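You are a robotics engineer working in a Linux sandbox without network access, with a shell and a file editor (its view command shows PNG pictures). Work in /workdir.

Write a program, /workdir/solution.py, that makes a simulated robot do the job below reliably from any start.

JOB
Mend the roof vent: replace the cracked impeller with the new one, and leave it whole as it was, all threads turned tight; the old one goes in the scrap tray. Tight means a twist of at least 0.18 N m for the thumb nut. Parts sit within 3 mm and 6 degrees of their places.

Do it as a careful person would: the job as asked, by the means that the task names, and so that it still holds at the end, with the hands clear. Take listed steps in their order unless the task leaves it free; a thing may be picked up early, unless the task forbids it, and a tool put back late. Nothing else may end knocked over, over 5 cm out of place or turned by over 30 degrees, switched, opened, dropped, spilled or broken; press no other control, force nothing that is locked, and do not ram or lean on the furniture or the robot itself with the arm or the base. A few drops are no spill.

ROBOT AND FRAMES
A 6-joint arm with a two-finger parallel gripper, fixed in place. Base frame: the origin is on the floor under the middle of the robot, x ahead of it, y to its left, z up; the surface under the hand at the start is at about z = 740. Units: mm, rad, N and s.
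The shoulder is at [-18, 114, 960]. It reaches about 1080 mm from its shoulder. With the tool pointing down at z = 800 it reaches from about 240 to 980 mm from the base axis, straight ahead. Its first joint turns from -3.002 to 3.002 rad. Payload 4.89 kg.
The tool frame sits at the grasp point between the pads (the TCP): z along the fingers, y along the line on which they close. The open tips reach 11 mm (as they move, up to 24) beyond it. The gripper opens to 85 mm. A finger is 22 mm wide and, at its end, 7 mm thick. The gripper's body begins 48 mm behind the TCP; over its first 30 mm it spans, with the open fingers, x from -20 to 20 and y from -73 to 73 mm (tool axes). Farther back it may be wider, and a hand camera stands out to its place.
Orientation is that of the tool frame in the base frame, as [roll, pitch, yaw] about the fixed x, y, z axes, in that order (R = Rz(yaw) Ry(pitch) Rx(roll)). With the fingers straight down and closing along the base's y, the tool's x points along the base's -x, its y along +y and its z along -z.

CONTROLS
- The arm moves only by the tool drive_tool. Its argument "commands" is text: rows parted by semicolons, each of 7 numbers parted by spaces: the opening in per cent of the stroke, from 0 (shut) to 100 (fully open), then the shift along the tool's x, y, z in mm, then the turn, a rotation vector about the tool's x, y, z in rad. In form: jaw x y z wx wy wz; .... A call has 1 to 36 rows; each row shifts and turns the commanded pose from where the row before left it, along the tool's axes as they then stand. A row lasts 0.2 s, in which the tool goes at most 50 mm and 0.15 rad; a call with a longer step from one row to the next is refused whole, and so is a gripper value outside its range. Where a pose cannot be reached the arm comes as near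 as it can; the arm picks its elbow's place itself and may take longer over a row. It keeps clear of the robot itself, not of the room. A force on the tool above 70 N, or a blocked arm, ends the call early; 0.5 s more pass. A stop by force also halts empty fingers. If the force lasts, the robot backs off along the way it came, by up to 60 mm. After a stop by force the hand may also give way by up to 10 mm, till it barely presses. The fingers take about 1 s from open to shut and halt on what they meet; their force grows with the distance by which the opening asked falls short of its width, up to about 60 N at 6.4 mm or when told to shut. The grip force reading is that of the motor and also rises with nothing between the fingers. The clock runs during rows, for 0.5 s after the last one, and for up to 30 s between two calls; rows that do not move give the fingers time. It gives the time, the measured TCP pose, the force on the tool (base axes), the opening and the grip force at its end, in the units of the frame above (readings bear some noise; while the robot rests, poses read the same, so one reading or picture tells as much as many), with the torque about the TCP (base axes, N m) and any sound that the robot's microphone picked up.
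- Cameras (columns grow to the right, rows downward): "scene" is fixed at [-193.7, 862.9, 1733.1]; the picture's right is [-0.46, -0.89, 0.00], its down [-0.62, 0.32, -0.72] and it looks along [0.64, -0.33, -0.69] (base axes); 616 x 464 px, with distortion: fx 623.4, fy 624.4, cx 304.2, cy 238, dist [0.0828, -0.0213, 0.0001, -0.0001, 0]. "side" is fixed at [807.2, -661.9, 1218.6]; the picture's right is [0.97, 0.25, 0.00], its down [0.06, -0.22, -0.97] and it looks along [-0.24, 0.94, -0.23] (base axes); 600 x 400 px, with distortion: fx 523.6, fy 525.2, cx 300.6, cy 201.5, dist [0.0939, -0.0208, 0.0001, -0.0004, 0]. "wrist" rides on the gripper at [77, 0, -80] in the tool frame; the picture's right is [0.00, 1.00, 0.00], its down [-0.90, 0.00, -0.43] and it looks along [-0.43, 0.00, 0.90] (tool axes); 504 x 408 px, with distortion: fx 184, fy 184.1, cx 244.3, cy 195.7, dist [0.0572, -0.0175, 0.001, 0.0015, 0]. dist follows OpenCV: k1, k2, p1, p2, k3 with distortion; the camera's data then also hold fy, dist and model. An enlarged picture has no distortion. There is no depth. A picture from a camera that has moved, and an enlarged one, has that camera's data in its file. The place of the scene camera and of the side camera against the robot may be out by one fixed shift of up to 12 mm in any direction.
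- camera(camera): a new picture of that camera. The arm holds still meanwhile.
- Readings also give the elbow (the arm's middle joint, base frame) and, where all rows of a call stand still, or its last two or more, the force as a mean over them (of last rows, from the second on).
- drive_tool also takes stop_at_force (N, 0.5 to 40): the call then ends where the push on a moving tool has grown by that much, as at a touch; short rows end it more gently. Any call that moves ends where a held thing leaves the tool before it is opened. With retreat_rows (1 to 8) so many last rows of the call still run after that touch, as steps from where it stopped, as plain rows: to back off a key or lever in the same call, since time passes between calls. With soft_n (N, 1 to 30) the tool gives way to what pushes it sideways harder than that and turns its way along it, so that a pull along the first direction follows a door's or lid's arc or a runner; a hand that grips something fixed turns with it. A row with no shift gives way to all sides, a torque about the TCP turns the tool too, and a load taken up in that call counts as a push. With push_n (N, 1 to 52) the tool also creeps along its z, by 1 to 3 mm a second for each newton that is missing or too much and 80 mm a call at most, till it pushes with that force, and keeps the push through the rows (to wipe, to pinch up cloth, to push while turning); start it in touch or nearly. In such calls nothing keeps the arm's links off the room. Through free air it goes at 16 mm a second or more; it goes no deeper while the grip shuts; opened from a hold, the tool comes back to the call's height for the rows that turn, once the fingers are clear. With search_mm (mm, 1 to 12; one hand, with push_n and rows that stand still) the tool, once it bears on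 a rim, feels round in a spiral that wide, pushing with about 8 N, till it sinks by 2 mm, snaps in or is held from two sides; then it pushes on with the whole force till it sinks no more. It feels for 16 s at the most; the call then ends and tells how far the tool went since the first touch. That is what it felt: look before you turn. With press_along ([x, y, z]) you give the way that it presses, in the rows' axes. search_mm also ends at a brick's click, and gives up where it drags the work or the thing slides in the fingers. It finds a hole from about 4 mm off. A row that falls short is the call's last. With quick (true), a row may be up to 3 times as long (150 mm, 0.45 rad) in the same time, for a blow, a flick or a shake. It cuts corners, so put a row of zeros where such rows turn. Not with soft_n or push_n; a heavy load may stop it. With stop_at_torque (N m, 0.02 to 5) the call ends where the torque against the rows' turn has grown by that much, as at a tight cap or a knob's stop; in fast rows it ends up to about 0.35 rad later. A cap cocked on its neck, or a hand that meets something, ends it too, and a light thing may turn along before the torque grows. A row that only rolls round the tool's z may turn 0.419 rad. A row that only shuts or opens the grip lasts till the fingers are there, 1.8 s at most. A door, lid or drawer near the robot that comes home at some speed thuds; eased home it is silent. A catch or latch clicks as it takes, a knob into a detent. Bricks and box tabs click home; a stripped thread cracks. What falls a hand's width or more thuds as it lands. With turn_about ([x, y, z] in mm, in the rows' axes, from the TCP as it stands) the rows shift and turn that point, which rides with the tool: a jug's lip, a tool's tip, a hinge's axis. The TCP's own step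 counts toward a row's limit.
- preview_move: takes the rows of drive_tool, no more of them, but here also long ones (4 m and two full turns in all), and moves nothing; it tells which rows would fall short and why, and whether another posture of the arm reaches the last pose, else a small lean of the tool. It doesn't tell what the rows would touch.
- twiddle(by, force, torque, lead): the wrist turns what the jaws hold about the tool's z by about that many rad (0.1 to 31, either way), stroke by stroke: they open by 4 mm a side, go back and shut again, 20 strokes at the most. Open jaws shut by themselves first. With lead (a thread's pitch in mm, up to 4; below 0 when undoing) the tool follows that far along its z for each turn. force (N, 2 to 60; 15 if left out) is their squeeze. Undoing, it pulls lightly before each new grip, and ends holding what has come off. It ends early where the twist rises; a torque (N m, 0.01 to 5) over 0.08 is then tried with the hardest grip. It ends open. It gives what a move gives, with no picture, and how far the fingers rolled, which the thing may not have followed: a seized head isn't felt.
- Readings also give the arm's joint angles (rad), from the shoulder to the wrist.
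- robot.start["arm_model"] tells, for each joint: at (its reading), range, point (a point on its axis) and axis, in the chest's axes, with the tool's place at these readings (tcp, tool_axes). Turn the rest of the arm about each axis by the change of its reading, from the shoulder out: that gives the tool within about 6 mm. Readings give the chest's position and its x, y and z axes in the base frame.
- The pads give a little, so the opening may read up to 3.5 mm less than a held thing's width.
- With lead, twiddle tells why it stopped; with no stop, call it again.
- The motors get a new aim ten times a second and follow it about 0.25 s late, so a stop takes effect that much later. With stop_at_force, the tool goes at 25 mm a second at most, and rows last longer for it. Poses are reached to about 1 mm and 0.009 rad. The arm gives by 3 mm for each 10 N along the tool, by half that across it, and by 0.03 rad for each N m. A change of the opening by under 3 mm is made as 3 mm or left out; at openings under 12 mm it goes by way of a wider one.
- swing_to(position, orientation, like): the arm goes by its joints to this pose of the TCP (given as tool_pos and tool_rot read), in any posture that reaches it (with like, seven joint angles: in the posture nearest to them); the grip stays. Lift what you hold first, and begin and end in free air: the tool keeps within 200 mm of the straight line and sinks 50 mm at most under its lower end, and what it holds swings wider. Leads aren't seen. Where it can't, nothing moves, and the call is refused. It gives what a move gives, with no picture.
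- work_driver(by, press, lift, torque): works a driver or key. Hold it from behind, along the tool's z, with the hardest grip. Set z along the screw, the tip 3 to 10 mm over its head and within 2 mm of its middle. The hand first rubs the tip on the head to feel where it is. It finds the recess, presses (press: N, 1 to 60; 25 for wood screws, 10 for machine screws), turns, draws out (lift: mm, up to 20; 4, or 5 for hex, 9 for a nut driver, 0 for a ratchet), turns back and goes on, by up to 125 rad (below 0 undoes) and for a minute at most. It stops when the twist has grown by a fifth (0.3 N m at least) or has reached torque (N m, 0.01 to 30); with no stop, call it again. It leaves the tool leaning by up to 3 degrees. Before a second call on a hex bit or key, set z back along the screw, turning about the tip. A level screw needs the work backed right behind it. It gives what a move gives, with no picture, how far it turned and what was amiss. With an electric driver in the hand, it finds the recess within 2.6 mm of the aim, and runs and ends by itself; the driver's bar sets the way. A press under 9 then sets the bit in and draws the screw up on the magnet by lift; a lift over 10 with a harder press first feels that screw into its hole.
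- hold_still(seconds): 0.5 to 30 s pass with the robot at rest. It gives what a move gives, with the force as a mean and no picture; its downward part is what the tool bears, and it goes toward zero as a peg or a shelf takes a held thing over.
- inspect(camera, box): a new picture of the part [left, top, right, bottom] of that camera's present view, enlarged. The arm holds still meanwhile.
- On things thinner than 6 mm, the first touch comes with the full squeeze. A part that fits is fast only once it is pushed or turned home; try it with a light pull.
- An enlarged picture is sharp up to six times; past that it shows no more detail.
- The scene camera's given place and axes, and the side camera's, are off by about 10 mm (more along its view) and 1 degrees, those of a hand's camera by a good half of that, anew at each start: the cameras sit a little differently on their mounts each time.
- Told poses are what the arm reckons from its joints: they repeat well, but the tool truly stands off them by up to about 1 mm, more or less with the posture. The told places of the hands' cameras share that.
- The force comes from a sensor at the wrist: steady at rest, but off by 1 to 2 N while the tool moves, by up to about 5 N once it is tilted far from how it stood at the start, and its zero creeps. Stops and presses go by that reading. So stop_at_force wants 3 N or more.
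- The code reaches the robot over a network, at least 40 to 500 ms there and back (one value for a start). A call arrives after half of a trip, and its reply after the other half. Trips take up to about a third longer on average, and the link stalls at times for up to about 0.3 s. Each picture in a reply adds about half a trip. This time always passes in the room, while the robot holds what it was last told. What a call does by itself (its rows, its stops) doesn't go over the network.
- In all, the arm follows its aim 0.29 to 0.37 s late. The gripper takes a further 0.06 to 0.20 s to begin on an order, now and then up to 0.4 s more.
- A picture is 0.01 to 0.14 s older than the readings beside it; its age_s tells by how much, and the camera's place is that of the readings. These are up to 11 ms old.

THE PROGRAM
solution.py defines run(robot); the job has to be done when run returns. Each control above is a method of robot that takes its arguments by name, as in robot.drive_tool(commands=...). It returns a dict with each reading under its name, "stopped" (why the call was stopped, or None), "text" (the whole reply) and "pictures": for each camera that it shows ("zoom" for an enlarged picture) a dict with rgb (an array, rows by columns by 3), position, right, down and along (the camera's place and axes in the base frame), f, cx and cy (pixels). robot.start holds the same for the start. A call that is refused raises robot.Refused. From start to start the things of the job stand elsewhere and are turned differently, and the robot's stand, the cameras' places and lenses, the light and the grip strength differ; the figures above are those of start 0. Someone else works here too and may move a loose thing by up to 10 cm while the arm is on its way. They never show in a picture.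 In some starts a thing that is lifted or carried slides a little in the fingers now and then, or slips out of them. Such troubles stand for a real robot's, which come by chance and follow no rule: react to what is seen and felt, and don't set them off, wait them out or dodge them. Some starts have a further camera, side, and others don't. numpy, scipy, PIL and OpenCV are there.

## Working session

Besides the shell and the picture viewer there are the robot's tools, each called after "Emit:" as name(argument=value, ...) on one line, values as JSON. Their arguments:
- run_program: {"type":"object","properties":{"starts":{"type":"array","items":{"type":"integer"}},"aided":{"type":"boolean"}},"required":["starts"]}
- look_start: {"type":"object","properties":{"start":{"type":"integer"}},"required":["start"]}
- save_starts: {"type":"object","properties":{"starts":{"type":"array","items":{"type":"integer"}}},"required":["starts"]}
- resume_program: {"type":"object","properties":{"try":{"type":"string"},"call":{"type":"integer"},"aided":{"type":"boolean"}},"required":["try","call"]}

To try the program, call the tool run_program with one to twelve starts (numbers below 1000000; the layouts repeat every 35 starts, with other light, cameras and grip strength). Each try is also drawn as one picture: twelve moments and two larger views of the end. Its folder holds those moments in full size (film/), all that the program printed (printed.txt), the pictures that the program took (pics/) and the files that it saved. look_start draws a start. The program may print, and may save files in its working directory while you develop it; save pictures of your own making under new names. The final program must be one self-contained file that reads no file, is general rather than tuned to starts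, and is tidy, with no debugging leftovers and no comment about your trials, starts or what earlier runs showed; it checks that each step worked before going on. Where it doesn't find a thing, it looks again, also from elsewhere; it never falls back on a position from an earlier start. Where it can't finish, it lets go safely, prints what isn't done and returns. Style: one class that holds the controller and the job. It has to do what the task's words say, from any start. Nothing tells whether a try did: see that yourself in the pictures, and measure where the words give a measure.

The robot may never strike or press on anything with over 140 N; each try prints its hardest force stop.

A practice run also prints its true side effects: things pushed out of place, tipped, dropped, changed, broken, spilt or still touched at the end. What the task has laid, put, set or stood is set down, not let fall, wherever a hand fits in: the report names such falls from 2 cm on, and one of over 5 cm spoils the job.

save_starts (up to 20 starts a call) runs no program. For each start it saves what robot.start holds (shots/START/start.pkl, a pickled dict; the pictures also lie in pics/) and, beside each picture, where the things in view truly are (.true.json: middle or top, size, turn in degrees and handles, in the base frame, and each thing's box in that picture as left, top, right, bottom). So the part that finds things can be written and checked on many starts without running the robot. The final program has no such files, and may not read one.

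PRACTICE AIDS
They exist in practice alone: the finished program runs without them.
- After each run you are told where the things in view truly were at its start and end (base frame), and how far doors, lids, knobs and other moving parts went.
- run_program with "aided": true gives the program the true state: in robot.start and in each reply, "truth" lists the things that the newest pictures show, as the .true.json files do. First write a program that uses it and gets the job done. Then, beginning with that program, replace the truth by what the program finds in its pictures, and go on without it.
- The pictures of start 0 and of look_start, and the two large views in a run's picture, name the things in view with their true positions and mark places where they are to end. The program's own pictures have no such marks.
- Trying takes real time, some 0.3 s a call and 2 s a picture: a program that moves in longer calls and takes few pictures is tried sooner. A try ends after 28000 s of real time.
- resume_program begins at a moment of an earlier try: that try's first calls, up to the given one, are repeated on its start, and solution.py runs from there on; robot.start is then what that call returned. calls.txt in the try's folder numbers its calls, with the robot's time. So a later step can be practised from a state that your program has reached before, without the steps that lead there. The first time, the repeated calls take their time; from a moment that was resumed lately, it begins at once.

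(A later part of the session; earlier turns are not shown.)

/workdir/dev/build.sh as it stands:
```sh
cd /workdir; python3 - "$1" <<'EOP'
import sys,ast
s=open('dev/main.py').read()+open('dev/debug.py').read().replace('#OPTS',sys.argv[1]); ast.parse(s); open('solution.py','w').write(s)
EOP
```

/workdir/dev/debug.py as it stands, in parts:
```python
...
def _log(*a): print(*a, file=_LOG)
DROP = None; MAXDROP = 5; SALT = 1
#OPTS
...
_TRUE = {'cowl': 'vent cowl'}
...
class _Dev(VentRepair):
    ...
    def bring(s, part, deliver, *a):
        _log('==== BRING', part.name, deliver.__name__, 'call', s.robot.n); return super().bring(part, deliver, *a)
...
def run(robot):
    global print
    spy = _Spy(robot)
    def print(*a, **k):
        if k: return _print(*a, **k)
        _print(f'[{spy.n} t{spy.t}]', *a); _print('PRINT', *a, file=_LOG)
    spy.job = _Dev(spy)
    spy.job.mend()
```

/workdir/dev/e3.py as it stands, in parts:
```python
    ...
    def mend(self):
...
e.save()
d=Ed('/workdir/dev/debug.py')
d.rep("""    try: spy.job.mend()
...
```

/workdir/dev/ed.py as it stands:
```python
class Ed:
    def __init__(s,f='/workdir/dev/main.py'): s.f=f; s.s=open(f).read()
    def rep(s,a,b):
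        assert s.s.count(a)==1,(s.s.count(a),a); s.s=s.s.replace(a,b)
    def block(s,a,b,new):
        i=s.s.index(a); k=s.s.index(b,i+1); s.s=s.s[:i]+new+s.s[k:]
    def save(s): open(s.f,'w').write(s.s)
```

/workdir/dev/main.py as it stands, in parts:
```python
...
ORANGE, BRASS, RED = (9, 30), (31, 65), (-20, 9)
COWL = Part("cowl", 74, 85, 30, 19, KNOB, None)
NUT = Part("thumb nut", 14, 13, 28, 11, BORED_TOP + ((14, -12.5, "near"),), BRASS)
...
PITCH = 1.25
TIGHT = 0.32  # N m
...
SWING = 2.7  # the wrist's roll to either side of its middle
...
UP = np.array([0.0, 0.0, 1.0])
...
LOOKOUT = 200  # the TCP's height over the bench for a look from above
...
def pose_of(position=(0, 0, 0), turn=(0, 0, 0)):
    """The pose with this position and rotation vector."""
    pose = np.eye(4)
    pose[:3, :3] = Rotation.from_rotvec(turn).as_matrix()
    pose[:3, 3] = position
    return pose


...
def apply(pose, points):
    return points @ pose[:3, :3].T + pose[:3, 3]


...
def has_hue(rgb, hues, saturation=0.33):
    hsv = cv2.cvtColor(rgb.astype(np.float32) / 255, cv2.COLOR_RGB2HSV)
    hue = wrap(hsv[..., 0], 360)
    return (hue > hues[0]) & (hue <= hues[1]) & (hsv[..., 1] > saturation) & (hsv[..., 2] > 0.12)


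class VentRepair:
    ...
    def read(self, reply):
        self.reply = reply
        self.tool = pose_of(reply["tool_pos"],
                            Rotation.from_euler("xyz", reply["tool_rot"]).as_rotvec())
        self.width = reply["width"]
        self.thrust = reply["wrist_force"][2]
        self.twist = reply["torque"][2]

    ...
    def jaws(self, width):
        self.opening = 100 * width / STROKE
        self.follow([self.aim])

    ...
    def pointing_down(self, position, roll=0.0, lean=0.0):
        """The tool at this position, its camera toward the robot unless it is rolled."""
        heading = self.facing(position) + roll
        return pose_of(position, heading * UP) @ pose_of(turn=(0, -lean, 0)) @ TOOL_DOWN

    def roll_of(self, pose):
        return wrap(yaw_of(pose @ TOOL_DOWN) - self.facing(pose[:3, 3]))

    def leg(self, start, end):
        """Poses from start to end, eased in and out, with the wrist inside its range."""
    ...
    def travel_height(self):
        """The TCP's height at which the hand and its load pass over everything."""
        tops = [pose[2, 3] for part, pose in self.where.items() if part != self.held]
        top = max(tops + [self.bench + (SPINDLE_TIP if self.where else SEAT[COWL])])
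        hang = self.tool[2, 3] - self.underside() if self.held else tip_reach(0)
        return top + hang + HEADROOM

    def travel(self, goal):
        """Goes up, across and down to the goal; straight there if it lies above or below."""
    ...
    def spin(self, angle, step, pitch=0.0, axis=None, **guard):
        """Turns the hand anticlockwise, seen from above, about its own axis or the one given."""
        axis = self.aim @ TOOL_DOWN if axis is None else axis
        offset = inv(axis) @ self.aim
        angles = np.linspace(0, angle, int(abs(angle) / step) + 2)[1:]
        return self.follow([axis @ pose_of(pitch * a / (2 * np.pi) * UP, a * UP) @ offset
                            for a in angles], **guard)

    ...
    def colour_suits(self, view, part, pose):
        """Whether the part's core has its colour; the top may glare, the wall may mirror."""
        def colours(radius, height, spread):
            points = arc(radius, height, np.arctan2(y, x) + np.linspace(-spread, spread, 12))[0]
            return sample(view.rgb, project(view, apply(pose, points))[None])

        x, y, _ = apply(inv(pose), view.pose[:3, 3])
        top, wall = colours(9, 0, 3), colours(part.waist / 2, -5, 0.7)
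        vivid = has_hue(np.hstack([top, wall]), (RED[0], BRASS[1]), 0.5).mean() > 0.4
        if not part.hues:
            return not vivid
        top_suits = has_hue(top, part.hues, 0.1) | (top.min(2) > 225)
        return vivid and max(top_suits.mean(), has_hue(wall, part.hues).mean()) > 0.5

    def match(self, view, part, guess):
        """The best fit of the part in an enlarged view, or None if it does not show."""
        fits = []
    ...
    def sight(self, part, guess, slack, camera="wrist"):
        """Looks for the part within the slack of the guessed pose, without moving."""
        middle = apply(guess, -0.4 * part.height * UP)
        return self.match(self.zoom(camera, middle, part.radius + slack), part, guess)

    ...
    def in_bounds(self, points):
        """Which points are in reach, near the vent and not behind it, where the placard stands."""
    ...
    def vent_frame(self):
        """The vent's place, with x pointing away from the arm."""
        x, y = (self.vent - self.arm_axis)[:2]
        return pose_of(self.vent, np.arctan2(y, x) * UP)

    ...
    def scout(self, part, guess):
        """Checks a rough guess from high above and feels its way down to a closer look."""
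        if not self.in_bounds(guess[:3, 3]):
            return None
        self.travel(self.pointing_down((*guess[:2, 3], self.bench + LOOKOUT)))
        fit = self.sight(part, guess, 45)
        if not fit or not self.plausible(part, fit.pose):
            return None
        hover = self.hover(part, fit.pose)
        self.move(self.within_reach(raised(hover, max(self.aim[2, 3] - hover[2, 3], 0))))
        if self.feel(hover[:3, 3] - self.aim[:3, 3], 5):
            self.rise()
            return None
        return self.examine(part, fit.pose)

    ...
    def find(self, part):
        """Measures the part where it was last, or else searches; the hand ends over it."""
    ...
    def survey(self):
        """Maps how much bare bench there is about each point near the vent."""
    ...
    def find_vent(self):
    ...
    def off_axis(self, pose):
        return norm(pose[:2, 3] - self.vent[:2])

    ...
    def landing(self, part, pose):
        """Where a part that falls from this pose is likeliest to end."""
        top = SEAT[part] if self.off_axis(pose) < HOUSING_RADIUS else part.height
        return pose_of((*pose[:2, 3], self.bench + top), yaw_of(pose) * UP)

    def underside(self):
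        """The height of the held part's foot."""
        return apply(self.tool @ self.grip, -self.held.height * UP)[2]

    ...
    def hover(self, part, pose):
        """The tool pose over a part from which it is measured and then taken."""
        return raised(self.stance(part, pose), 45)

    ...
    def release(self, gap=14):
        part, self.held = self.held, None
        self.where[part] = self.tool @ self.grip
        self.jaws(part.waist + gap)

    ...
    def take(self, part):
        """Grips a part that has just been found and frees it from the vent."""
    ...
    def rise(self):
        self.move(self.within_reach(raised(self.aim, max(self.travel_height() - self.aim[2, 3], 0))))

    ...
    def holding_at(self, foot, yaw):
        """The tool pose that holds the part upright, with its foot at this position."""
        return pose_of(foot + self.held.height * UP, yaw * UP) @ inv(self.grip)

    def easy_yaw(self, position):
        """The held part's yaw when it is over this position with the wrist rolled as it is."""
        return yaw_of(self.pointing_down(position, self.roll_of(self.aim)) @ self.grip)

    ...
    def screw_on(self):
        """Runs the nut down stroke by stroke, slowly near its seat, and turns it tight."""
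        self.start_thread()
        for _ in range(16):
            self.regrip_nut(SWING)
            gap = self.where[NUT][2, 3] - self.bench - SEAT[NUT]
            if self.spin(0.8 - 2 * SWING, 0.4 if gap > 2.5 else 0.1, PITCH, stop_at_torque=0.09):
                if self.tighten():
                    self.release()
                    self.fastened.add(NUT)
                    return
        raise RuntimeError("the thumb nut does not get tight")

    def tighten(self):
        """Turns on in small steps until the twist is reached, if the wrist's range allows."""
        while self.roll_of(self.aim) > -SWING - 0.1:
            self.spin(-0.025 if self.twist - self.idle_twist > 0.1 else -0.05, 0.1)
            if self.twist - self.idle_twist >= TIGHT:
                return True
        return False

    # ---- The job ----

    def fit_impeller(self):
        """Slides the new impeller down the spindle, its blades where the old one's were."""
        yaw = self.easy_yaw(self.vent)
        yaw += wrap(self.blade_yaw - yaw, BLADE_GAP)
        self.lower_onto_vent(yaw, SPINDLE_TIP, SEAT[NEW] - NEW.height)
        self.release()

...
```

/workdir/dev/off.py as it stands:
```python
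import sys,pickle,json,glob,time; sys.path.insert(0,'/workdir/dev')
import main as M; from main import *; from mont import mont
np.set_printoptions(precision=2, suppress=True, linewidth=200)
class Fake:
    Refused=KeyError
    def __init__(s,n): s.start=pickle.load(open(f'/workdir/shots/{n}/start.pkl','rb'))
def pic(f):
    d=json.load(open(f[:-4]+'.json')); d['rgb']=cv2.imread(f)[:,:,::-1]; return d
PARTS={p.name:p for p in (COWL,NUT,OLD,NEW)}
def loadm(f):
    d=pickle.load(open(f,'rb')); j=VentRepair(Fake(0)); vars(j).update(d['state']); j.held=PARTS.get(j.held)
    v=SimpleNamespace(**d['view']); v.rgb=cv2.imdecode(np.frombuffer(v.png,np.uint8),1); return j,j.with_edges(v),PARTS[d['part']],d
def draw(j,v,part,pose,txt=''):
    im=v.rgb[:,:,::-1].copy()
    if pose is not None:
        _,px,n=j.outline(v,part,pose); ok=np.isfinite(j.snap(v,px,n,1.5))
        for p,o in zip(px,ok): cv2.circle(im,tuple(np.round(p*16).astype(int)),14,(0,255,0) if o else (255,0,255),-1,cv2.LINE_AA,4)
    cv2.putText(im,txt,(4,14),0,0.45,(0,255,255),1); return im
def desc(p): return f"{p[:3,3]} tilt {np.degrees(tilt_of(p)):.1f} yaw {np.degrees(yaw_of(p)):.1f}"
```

```bash
cd /workdir; sed -n '/^238 /,/^330 /p' runs/023_start37/log.txt | cut -c1-200 | grep -v "^ *TRAY" | head -120
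```

```text
238 t455.8 take/grasp/feel [505.8, 597.2, 764.1] [-3.141, 0.0, -2.396] F [0.1, 0.2, 0.1] Tz -0.01 w 44.7
239 t457.5 grasp/close_on/jaws [505.9, 597.1, 764.3] [-3.141, 0.0, -2.396] F [0.0, -0.1, 0.3] Tz -0.02 w 27.3
  MATCH#48 240 thumb nut wrist held=True guess [505.89 596.57 751.59] -> q 0.94 n 138 [505.12 597.11 751.22] tilt 0.3 yaw 157.5 cpu 0.2 TRUE [506.0, 597.0] 753.0 tilt 0 yaw -36.0
  GRIP thumb nut True pos [ 0.57  0.54 13.08] change [0.2  0.92 0.37] rot [ 0.22  0.27 -0.  ]
241 t460.7 lower_onto_vent/travel/move [641.1, 608.3, 862.1] [3.136, 0.002, -2.49] F [0.3, 0.2, -0.4] Tz -0.03 w 0.0 heard: thud stopped in row 8: the held thing left the tool; the commanded pose is n
PRINT Setback: the thumb nut slipped out of the fingers
242 t462.2 let_go/rise/move [640.9, 608.4, 862.2] [3.136, 0.005, -2.489] F [0.5, -0.2, 0.0] Tz -0.03 w 0.0
243 t464.0 bring/find/jaws [640.9, 608.4, 862.2] [3.136, 0.005, -2.489] F [0.7, 0.0, -0.2] Tz -0.03 w 44.3
244 t465.9 scout/travel/move [639.9, 608.4, 939.0] [3.141, -0.002, -2.488] F [0.0, -0.3, 0.1] Tz -0.03 w 44.3
  MATCH#49 245 thumb nut wrist held=False guess [640.3  608.46 825.6 ] -> None cpu 0.3 TRUE [556.0, 612.0] 753.0 tilt 0 yaw -32.0
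246 t468.3 lookouts/travel/move [636.8, 550.6, 938.5] [3.141, -0.002, -2.551] F [-0.1, -0.6, 0.4] Tz 0.0 w 44.3
  MATCH#50 248 thumb nut wrist held=False guess [702.35 612.61 825.6 ] -> None cpu 0.2 TRUE [556.0, 612.0] 753.0 tilt 0 yaw -32.0
  MATCH#51 249 thumb nut wrist held=False guess [554.35 612.61 751.6 ] -> q 0.87 n 140 [554.37 612.82 750.45] tilt 1.1 yaw -0.0 cpu 0.2 TRUE [556.0, 612.0] 753.0 tilt 0 yaw -32.0
250 t472.0 scout/travel/move [554.2, 612.7, 938.4] [3.141, -0.002, -2.421] F [0.3, 0.0, 0.0] Tz -0.03 w 44.3
  MATCH#52 251 thumb nut wrist held=False guess [554.37 612.82 750.45] -> None cpu 0.3 TRUE [556.0, 612.0] 753.0 tilt 0 yaw -32.0
252 t474.9 lookouts/travel/move [612.4, 706.6, 938.8] [-3.142, 0.042, -2.382] F [0.3, 0.2, 0.2] Tz -0.04 w 44.3
  MATCH#53 254 thumb nut wrist held=False guess [702.35 612.61 825.6 ] -> None cpu 0.2 TRUE [556.0, 612.0] 753.0 tilt 0 yaw -32.0
  MATCH#54 255 thumb nut wrist held=False guess [554.35 612.61 751.6 ] -> q 0.83 n 136 [554.32 611.77 750.45] tilt 1.2 yaw 0.0 cpu 0.2 TRUE [556.0, 612.0] 753.0 tilt 0 yaw -32.0
256 t478.9 scout/travel/move [554.2, 611.8, 938.8] [-3.142, 0.002, -2.419] F [0.4, -0.5, 0.0] Tz -0.01 w 44.3
  MATCH#55 257 thumb nut wrist held=False guess [554.32 611.77 750.45] -> None cpu 0.3 TRUE [556.0, 612.0] 753.0 tilt 0 yaw -32.0
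258 t482.5 lookouts/travel/move [791.9, 518.2, 939.0] [3.14, 0.037, -2.677] F [0.5, 0.4, 0.4] Tz -0.02 w 44.3
  MATCH#56 260 thumb nut wrist held=False guess [702.35 612.61 825.6 ] -> None cpu 0.2 TRUE [556.0, 612.0] 753.0 tilt 0 yaw -32.0
  MATCH#57 261 thumb nut wrist held=False guess [866.35 380.61 751.6 ] -> None cpu 0.3 TRUE [556.0, 612.0] 753.0 tilt 0 yaw -32.0
  MATCH#58 262 thumb nut wrist held=False guess [842.35 356.61 751.6 ] -> None cpu 0.3 TRUE [556.0, 612.0] 753.0 tilt 0 yaw -32.0
  MATCH#59 263 thumb nut wrist held=False guess [898.35 412.61 751.6 ] -> None cpu 0.3 TRUE [556.0, 612.0] 753.0 tilt 0 yaw -32.0
  MATCH#60 264 thumb nut wrist held=False guess [922.35 436.61 751.6 ] -> None cpu 0.2 TRUE [556.0, 612.0] 753.0 tilt 0 yaw -32.0
265 t493.5 lookouts/travel/move [695.3, 605.8, 938.4] [-3.141, -0.002, 0.162] F [0.9, 0.2, 0.2] Tz -0.03 w 44.3
  MATCH#61 267 thumb nut wrist held=False guess [702.35 612.61 825.6 ] -> None cpu 0.3 TRUE [556.0, 612.0] 753.0 tilt 0 yaw -32.0
  MATCH#62 268 thumb nut wrist held=False guess [554.35 612.61 751.6 ] -> q 0.83 n 135 [554.47 612.36 751.26] tilt 0.7 yaw 0.0 cpu 0.2 TRUE [556.0, 612.0] 753.0 tilt 0 yaw -32.0
269 t501.5 scout/travel/move [555.3, 613.3, 938.6] [3.14, 0.002, -2.424] F [1.1, -0.2, -0.1] Tz -0.03 w 44.3
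  MATCH#63 270 thumb nut wrist held=False guess [554.47 612.36 751.26] -> q 0.74 n 91 [555.41 613.05 745.84] tilt 10.5 yaw -0.1 cpu 0.4 TRUE [556.0, 612.0] 753.0 tilt 0 yaw -32.0
271 t504.1 <genexpr>/scout/move [553.4, 611.7, 939.2] [-3.119, 0.179, -2.421] F [0.4, -0.3, -0.1] Tz -0.03 w 44.3
272 t510.6 <genexpr>/scout/feel [553.9, 611.5, 801.9] [-3.119, 0.179, -2.421] F [0.4, -0.1, -0.3] Tz -0.03 w 44.3
273 t512.1 examine/travel/move [553.7, 611.5, 801.7] [-3.11, 0.185, -2.419] F [0.1, 0.0, -0.1] Tz -0.04 w 44.3
274 t513.6 travel/move/rest [553.7, 611.5, 801.6] [-3.11, 0.185, -2.419] F [0.2, -0.2, -0.4] Tz -0.03 w 44.3
275 t515.1 examine/travel/move [553.7, 611.4, 803.5] [-3.119, 0.18, -2.421] F [0.0, 0.1, -0.7] Tz -0.03 w 44.3
  MATCH#64 276 thumb nut wrist held=False guess [555.41 613.05 745.84] -> q 0.91 n 135 [554.57 612.65 751.44] tilt 0.5 yaw -0.0 cpu 0.2 TRUE [556.0, 612.0] 753.0 tilt 0 yaw -32.0
PRINT Taking the thumb nut again
277 t517.5 take/grasp/move [555.1, 612.0, 809.0] [3.141, -0.004, -2.422] F [0.2, 0.3, 0.4] Tz -0.02 w 44.3
278 t521.5 take/grasp/feel [554.8, 611.9, 763.9] [3.141, -0.002, -2.422] F [0.5, 0.2, 0.6] Tz -0.01 w 44.3
279 t523.2 grasp/close_on/jaws [554.7, 611.9, 764.2] [3.141, -0.002, -2.422] F [0.7, 0.3, 0.6] Tz -0.01 w 27.3
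  MATCH#65 280 thumb nut wrist held=True guess [554.48 612.58 751.6 ] -> q 0.92 n 134 [554.63 612.61 751.61] tilt 0.4 yaw 152.1 cpu 0.3 TRUE [555.0, 612.0] 753.0 tilt 0 yaw -32.0
  GRIP thumb nut True pos [-0.44  0.58 12.59] change [-0.13 -0.07 -0.01] rot [0.14 0.37 0.  ]
281 t527.4 lower_onto_vent/travel/move [703.1, 611.4, 856.6] [3.136, 0.003, -2.532] F [0.5, 0.3, -0.8] Tz -0.03 w 27.3
282 t530.3 start_thread/lower_onto_vent/feel [702.7, 612.0, 845.4] [3.136, 0.003, -2.532] F [0.5, -0.2, 0.4] Tz 0.0 w 27.3 stopped in row 10: the force on the tool changed by as much as was asked; t
  MATCH#66 283 thumb nut wrist held=True guess [702.72 612.81 832.82] -> q 0.89 n 136 [702.4  612.68 832.88] tilt 0.1 yaw 145.8 cpu 0.2 TRUE [703.0, 612.0] 834.0 tilt 0 yaw -38.0
  GRIP thumb nut True pos [-0.1   0.66 12.52] change [ 0.34  0.08 -0.07] rot [ 0.07  0.01 -0.  ]
284 t532.5 start_thread/bear_down/rest [702.7, 612.0, 845.4] [3.136, 0.003, -2.532] F [0.7, -0.5, 0.0] Tz 0.0 w 27.3
285 t534.0 start_thread/bear_down/nudge [702.7, 612.0, 845.4] [3.136, 0.003, -2.532] F [0.7, -0.6, 0.0] Tz 0.0 w 27.3
286 t535.5 start_thread/bear_down/nudge [702.7, 612.0, 845.4] [3.136, 0.003, -2.532] F [0.7, -0.4, 2.6] Tz 0.01 w 27.3
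287 t537.0 start_thread/bear_down/nudge [702.6, 612.0, 845.4] [3.136, 0.005, -2.532] F [0.2, -0.6, 4.3] Tz 0.01 w 27.3
288 t541.9 screw_on/start_thread/spin [702.4, 612.4, 844.9] [3.14, 0.009, 1.054] F [0.9, -2.2, 3.3] Tz 0.03 w 27.3
289 t543.6 screw_on/start_thread/nudge [702.4, 612.4, 844.9] [3.14, 0.01, 1.054] F [3.0, -3.3, -0.7] Tz -0.01 w 27.3
290 t545.1 start_thread/resists/rest [702.4, 612.5, 844.9] [3.141, 0.01, 1.054] F [1.9, -2.3, -0.2] Tz 0.01 w 27.3
291 t546.7 start_thread/resists/nudge [702.4, 612.5, 844.9] [3.14, 0.01, 1.054] F [2.2, -2.5, -2.4] Tz 0.0 w 27.3
292 t548.2 start_thread/resists/nudge [702.4, 612.5, 844.9] [3.141, 0.01, 1.054] F [3.3, -2.5, -5.6] Tz 0.01 w 27.3
293 t549.9 start_thread/resists/nudge [702.4, 612.5, 844.9] [3.14, 0.01, 1.054] F [2.7, -2.8, -0.6] Tz 0.03 w 27.3
294 t551.8 regrip_nut/release/jaws [702.4, 612.4, 844.9] [3.14, 0.009, 1.054] F [0.3, 0.1, 0.2] Tz 0.0 w 38.4
295 t553.3 screw_on/regrip_nut/move [702.9, 613.1, 846.0] [-3.142, 0.0, 1.054] F [1.1, 0.1, 0.2] Tz -0.01 w 38.4
296 t557.0 screw_on/regrip_nut/spin [702.7, 613.2, 846.1] [-3.14, -0.002, 0.166] F [0.5, 0.0, 0.6] Tz -0.03 w 38.4
297 t558.5 regrip_nut/close_on/jaws [703.0, 612.2, 845.5] [-3.141, 0.0, 0.166] F [0.5, -3.0, 0.8] Tz -0.05 w 27.5
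298 t559.8 bring/screw_on/spin [703.0, 612.1, 845.5] [3.14, 0.0, -0.08] F [-0.2, -0.2, -0.3] Tz -0.05 w 27.5 stopped in row 3: the torque grew by the amount asked; the commanded pose i
299 t560.9 screw_on/tighten/spin [703.0, 612.1, 845.5] [3.14, 0.0, -0.126] F [-0.1, -1.0, -0.5] Tz 0.01 w 27.5
300 t562.0 screw_on/tighten/spin [703.0, 612.1, 845.4] [3.14, -0.002, -0.18] F [1.2, -1.0, -0.4] Tz 0.0 w 27.5
301 t563.1 screw_on/tighten/spin [703.0, 612.1, 845.4] [3.14, -0.002, -0.225] F [0.5, -1.2, -0.2] Tz 0.03 w 27.5
302 t564.2 screw_on/tighten/spin [703.0, 612.0, 845.4] [3.14, -0.002, -0.278] F [1.1, -0.7, 0.5] Tz -0.01 w 27.5
303 t565.3 screw_on/tighten/spin [703.0, 612.0, 845.4] [3.14, -0.002, -0.327] F [1.2, -0.2, 0.3] Tz 0.01 w 27.5
304 t566.5 screw_on/tighten/spin [703.0, 612.0, 845.4] [3.14, -0.002, -0.374] F [0.7, 0.0, -0.2] Tz 0.01 w 27.5
305 t567.6 screw_on/tighten/spin [703.0, 612.0, 845.4] [3.14, -0.002, -0.428] F [0.1, 0.7, 0.1] Tz 0.02 w 27.5
306 t568.7 screw_on/tighten/spin [703.0, 612.0, 845.4] [3.14, -0.002, -0.475] F [-0.5, 0.3, 0.1] Tz 0.0 w 27.5
307 t569.8 screw_on/tighten/spin [703.0, 611.9, 845.4] [3.14, -0.002, -0.524] F [0.0, 0.1, -0.4] Tz 0.01 w 27.5
308 t571.0 screw_on/tighten/spin [703.0, 611.9, 845.4] [3.139, -0.002, -0.578] F [0.2, -0.6, 0.5] Tz 0.03 w 27.5
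309 t572.1 screw_on/tighten/spin [703.0, 611.9, 845.4] [3.14, -0.002, -0.625] F [0.7, -0.2, -0.3] Tz 0.03 w 27.5
310 t573.2 screw_on/tighten/spin [703.0, 611.9, 845.3] [3.14, -0.002, -0.679] F [0.3, 0.2, 0.0] Tz 0.01 w 27.5
311 t574.3 screw_on/tighten/spin [702.9, 611.9, 845.3] [3.14, -0.002, -0.723] F [0.5, -0.2, 0.4] Tz 0.01 w 27.5
312 t575.5 screw_on/tighten/spin [702.9, 611.9, 845.3] [3.14, -0.002, -0.777] F [0.0, 0.4, -0.6] Tz -0.02 w 27.5
313 t576.6 screw_on/tighten/spin [702.9, 611.9, 845.3] [3.14, -0.002, -0.824] F [-0.3, -0.4, 0.0] Tz 0.0 w 27.5
314 t577.7 screw_on/tighten/spin [702.9, 611.8, 845.3] [3.14, -0.002, -0.873] F [-0.3, -0.2, 0.0] Tz -0.02 w 27.5
315 t578.8 screw_on/tighten/spin [702.9, 611.8, 845.3] [3.14, -0.002, -0.927] F [-0.3, -0.6, 0.1] Tz 0.02 w 27.5
316 t579.9 screw_on/tighten/spin [702.9, 611.8, 845.3] [3.14, -0.002, -0.972] F [0.2, -0.1, 0.1] Tz -0.01 w 27.5
317 t581.0 screw_on/tighten/spin [702.9, 611.8, 845.3] [3.14, -0.004, -1.028] F [-0.3, -0.1, 0.4] Tz 0.01 w 27.5
318 t582.1 screw_on/tighten/spin [702.8, 611.8, 845.3] [3.14, -0.004, -1.073] F [-3.4, -3.8, 0.4] Tz 0.0 w 27.5
319 t583.2 screw_on/tighten/spin [702.8, 611.8, 845.2] [-3.139, -0.003, -1.121] F [-2.2, -3.8, -0.5] Tz 0.01 w 27.5
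320 t584.3 screw_on/tighten/spin [702.7, 611.8, 845.2] [-3.14, -0.006, -1.177] F [-1.7, -2.9, -0.7] Tz 0.0 w 27.5
321 t585.5 screw_on/tighten/spin [702.7, 611.8, 845.2] [-3.14, -0.003, -1.223] F [-2.0, -3.3, -0.3] Tz 0.01 w 27.5
322 t586.6 screw_on/tighten/spin [702.7, 611.8, 845.2] [-3.138, -0.003, -1.277] F [-1.6, -3.4, 0.1] Tz 0.0 w 27.5
323 t587.7 screw_on/tighten/spin [702.7, 611.7, 845.2] [-3.14, -0.004, -1.321] F [-2.6, -3.0, 0.3] Tz 0.0 w 27.5
324 t588.8 screw_on/tighten/spin [702.6, 611.8, 845.2] [-3.138, -0.004, -1.37] F [-2.2, -3.2, -0.3] Tz 0.0 w 27.5
325 t589.9 screw_on/tighten/spin [702.6, 611.8, 845.1] [-3.138, -0.005, -1.426] F [-1.4, -3.4, 0.2] Tz 0.01 w 27.5
326 t591.0 screw_on/tighten/spin [702.6, 611.8, 845.1] [-3.14, -0.005, -1.475] F [-2.3, -2.5, 0.2] Tz -0.01 w 27.5
327 t592.1 screw_on/tighten/spin [702.6, 611.8, 845.1] [-3.138, -0.005, -1.522] F [-2.4, -3.0, 0.5] Tz 0.01 w 27.5
328 t593.2 screw_on/tighten/spin [702.6, 611.8, 845.1] [-3.138, -0.007, -1.569] F [-2.6, -3.4, 0.2] Tz 0.0 w 27.5
329 t594.4 screw_on/tighten/spin [702.5, 611.9, 845.1] [-3.138, -0.007, -1.623] F [-1.8, -3.4, 0.4] Tz 0.0 w 27.5
330 t595.5 screw_on/tighten/spin [702.5, 611.8, 845.1] [-3.14, -0.005, -1.672] F [-1.3, -4.1, 0.4] Tz 0.02 w 27.5
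```

```bash
cd /workdir/dev; cat vm.py; python3 vm.py 3 023_start37 51 52 55 62 63 64
```

```text
from off import *
# usage: vm.py run cols n1 n2 ...  (re-matches with the current code)
ims=[]
for a in sys.argv[2:]:
    if '_' in a: run=a; continue
    j,v,part,d=loadm(f'/workdir/runs/{run}/m{int(a):03d}.pkl')
    fit=j.match(v,part,d['guess']); tr=d['truth']
    print(run,a,part.name,fit and (round(fit.quality,2),desc(fit.pose)),tr and (tr['centre'][:2],tr['foot_top_z'][1],tr['tilt']))
    pl=None if fit else j.placings(v,part,d['guess'])
    ims.append(draw(j,v,part,fit.pose if fit else (pl[0] if pl else None),f'{run} {a} {fit and round(fit.quality,2)}'))
cv2.imwrite('/tmp/a.png',mont(ims,int(sys.argv[1])))
023_start37 51 thumb nut (np.float64(0.87), '[554.37 612.82 750.45] tilt 1.1 yaw -0.0') ([556.0, 612.0], 753.0, 0)
023_start37 52 thumb nut None ([556.0, 612.0], 753.0, 0)
023_start37 55 thumb nut None ([556.0, 612.0], 753.0, 0)
023_start37 62 thumb nut (np.float64(0.83), '[554.47 612.36 751.26] tilt 0.7 yaw 0.0') ([556.0, 612.0], 753.0, 0)
023_start37 63 thumb nut (np.float64(0.74), '[555.41 613.05 745.84] tilt 10.5 yaw -0.1') ([556.0, 612.0], 753.0, 0)
023_start37 64 thumb nut (np.float64(0.91), '[554.57 612.65 751.44] tilt 0.5 yaw -0.0') ([556.0, 612.0], 753.0, 0)
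```

View /tmp/a.png

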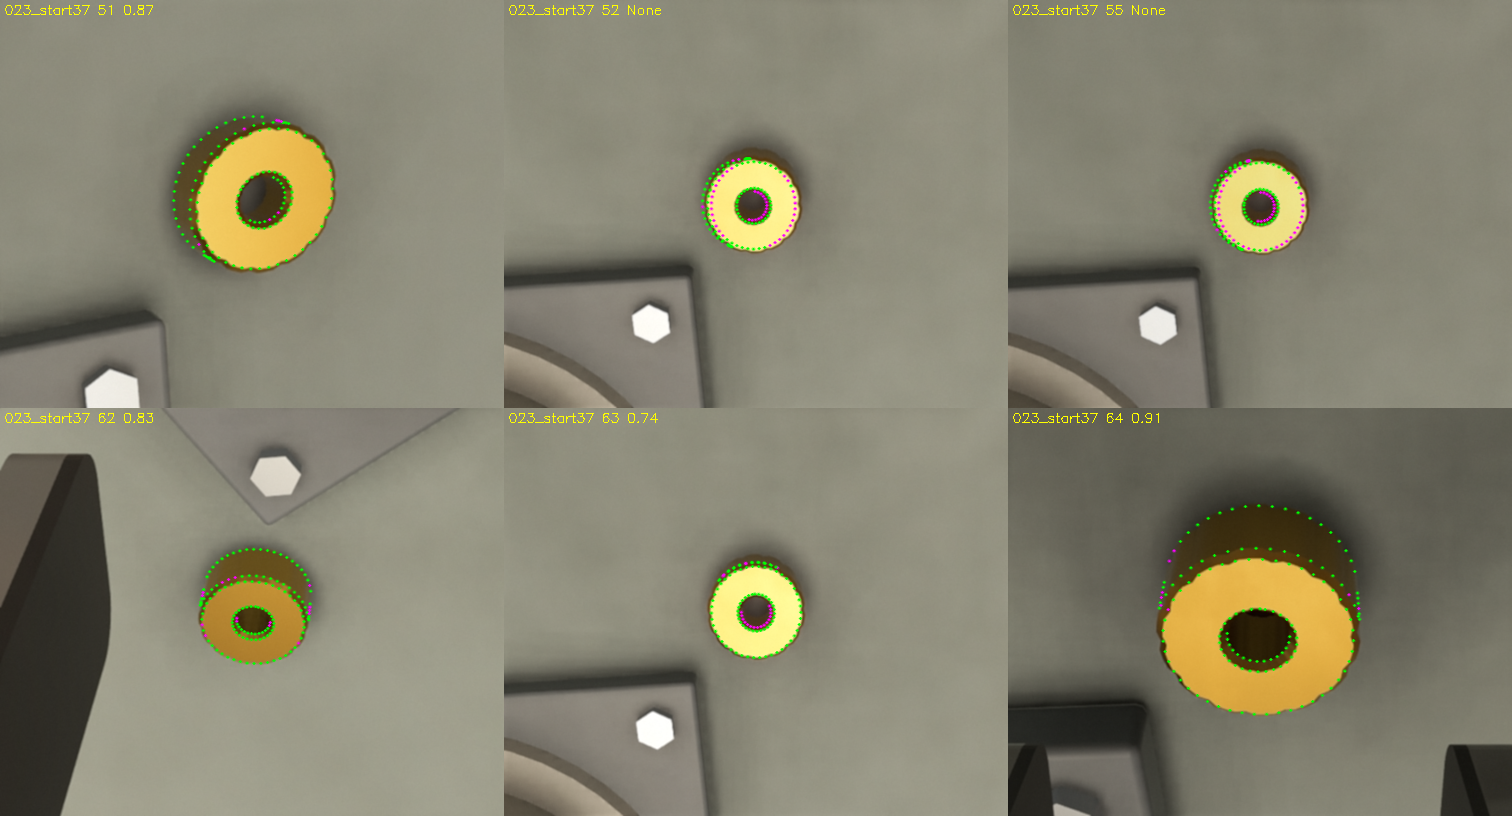

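```bash
cd /workdir/dev; cat > e4.py <<'E'
from ed import Ed
e=Ed()
e.rep("""        vivid = has_hue(np.hstack([top, wall]), (RED[0], BRASS[1]), 0.5).mean() > 0.4
        if not part.hues:
            return not vivid
        top_suits = has_hue(top, part.hues, 0.1) | (top.min(2) > 225)
        return vivid and max(top_suits.mean(), has_hue(wall, part.hues).mean()) > 0.5
""","""        vivid = has_hue(np.hstack([top, wall]), (RED[0], BRASS[1]), 0.5).mean()
        if not part.hues:
            return vivid <= 0.4
        glare = (has_hue(top, (RED[0], BRASS[1]), 0.2) & (top.max(2) > 215)).mean()
        top_suits = has_hue(top, part.hues, 0.1) | (top.min(2) > 225)
        return (max(vivid, glare) > 0.4
                and max(top_suits.mean(), has_hue(wall, part.hues).mean()) > 0.5)
""")
e.rep("""        self.travel(self.pointing_down((*guess[:2, 3], self.bench + LOOKOUT)))
""","""        self.travel(self.pointing_down((*guess[:2, 3], self.bench + LOOKOUT)) @ pose_of((60, 0, 0)))
""")
e.rep("""            if self.spin(0.8 - 2 * SWING, 0.4 if gap > 2.5 else 0.1, PITCH, stop_at_torque=0.09):
                if self.tighten():
                    self.release()
                    self.fastened.add(NUT)
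                    return
""","""            step, torque = (0.4, 0.15) if gap > 2.5 else (0.1, 0.09)
            if self.spin(0.8 - 2 * SWING, step, PITCH, stop_at_torque=torque) and self.tighten():
                self.release()
                self.fastened.add(NUT)
                return
""")
e.block("    def tighten(self):","    # ---- The job",'''    def tighten(self):
        """Turns on in small steps until the twist is reached, unless the nut still runs free."""
        free_turn = 0
        while self.roll_of(self.aim) > -SWING - 0.1 and free_turn < 0.6:
            loose = self.twist - self.idle_twist < 0.1
            self.spin(-0.05 if loose else -0.025, 0.1)
            free_turn += 0.05 * loose
            if self.twist - self.idle_twist >= TIGHT:
                return True
        return False

''')
e.save()
d=Ed('/workdir/dev/debug.py')
d.rep("DROP = None;","EXP = None; DROP = None;")
d.rep("    spy.job.mend()","""    if EXP: return globals()[EXP](spy.job, spy)
    spy.job.mend()
def _truth(j, spy, name):
    for cam in ('wrist', 'scene'):
        tr = [t for t in spy.camera(camera=cam).get('truth', []) if t['name'] == _TRUE.get(name, name)]
        if tr: return tr[0]
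def _drop(j, spy, rmax=125):
    part = j.held
    a = spy.rng.uniform(-1, 1); d = j.vent_frame()[:3, :3] @ np.array([-np.cos(a), np.sin(a), 0])
    h = j.travel_height() - j.tool[2, 3] + j.underside() - j.bench
    far, near = (j.holding_at(j.vent + r * d + h * UP, j.easy_yaw(j.vent)) for r in (170, 0))
    inbound = spy.rng.random() < 0.5
    j.travel(far if inbound else near)
    path = j.leg(j.aim, near) + [near] * 3 if inbound else [near] + j.leg(j.aim, far) + [far] * 2
    k = spy.rng.integers(0, 5) if inbound else spy.rng.integers(0, 3)
    poses = [j.aim] + path; rows = []
    for i, (b, c) in enumerate(zip(poses, poses[1:])):
        st = inv(b) @ c; rows.append(' '.join('%.4f' % v for v in [0 if i < k else (part.waist + 14) / .85, *st[:3, 3], *Rotation.from_matrix(st[:3, :3]).as_rotvec()]))
    j.read(spy.drive_tool(commands='; '.join(rows))); j.aim = j.tool.copy(); j.opening = (part.waist + 14) / .85
    j.held = None; j.where[part] = j.landing(part, path[min(k + 1, len(path) - 1)] @ j.grip); j.fallen.add(part)
    spy.hold_still(seconds=2.0)
    j.travel(j.pointing_down(apply(j.vent_frame(), np.array([-60, 0, 200]))))
    t = _truth(j, spy, part.name)
    rel = t and np.array(t['centre']) - j.vent
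    print('DROP', part.name, 'in' if inbound else 'out', k, '->', t and f"r {norm(rel[:2]):.0f} z {rel[2]:.0f} tilt {t['tilt']}")
    return t
def stats(j, spy):
    j.find_vent(); j.bring(COWL, j.park, j.parked); j.survey(); j.find(NUT); j.take(NUT)
    for n in range(8):
        t = _drop(j, spy)
        if not t or t['centre'][2] < 700: return
        c = np.array(t['centre'], float)
        if not j.in_bounds(c): return
        guess = pose_of(c + 6.5 * UP)
        for roll, back, up in ((0, 60, 200), (0, 0, 125), (2, 0, 125), (-2, 0, 125)):
            j.travel(j.pointing_down((*c[:2], j.bench + up), roll) @ pose_of((back, 0, 0))); j.sight(NUT, guess, 30 if back else 16)
        if 20 < t['tilt'] < 160 or (4 < j.off_axis(guess) < 66): return
        j.where[NUT] = guess; j.jaws(44)
        try: j.travel(j.hover(NUT, guess)); j.sight(NUT, guess, 16); j.check_grip = lambda: True; j.take(NUT); j.rise()
        except RuntimeError as e: print(e); return
""")
d.save()
E
python3 e4.py; sh build.sh "EXP='stats'"; python3 vm.py 3 023_start37 52 55
```

```text
023_start37 52 thumb nut (np.float64(0.83), '[554.55 612.51 750.31] tilt 0.8 yaw -0.0') ([556.0, 612.0], 753.0, 0)
023_start37 55 thumb nut (np.float64(0.8), '[554.55 612.24 750.32] tilt 0.6 yaw 0.0') ([556.0, 612.0], 753.0, 0)
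```

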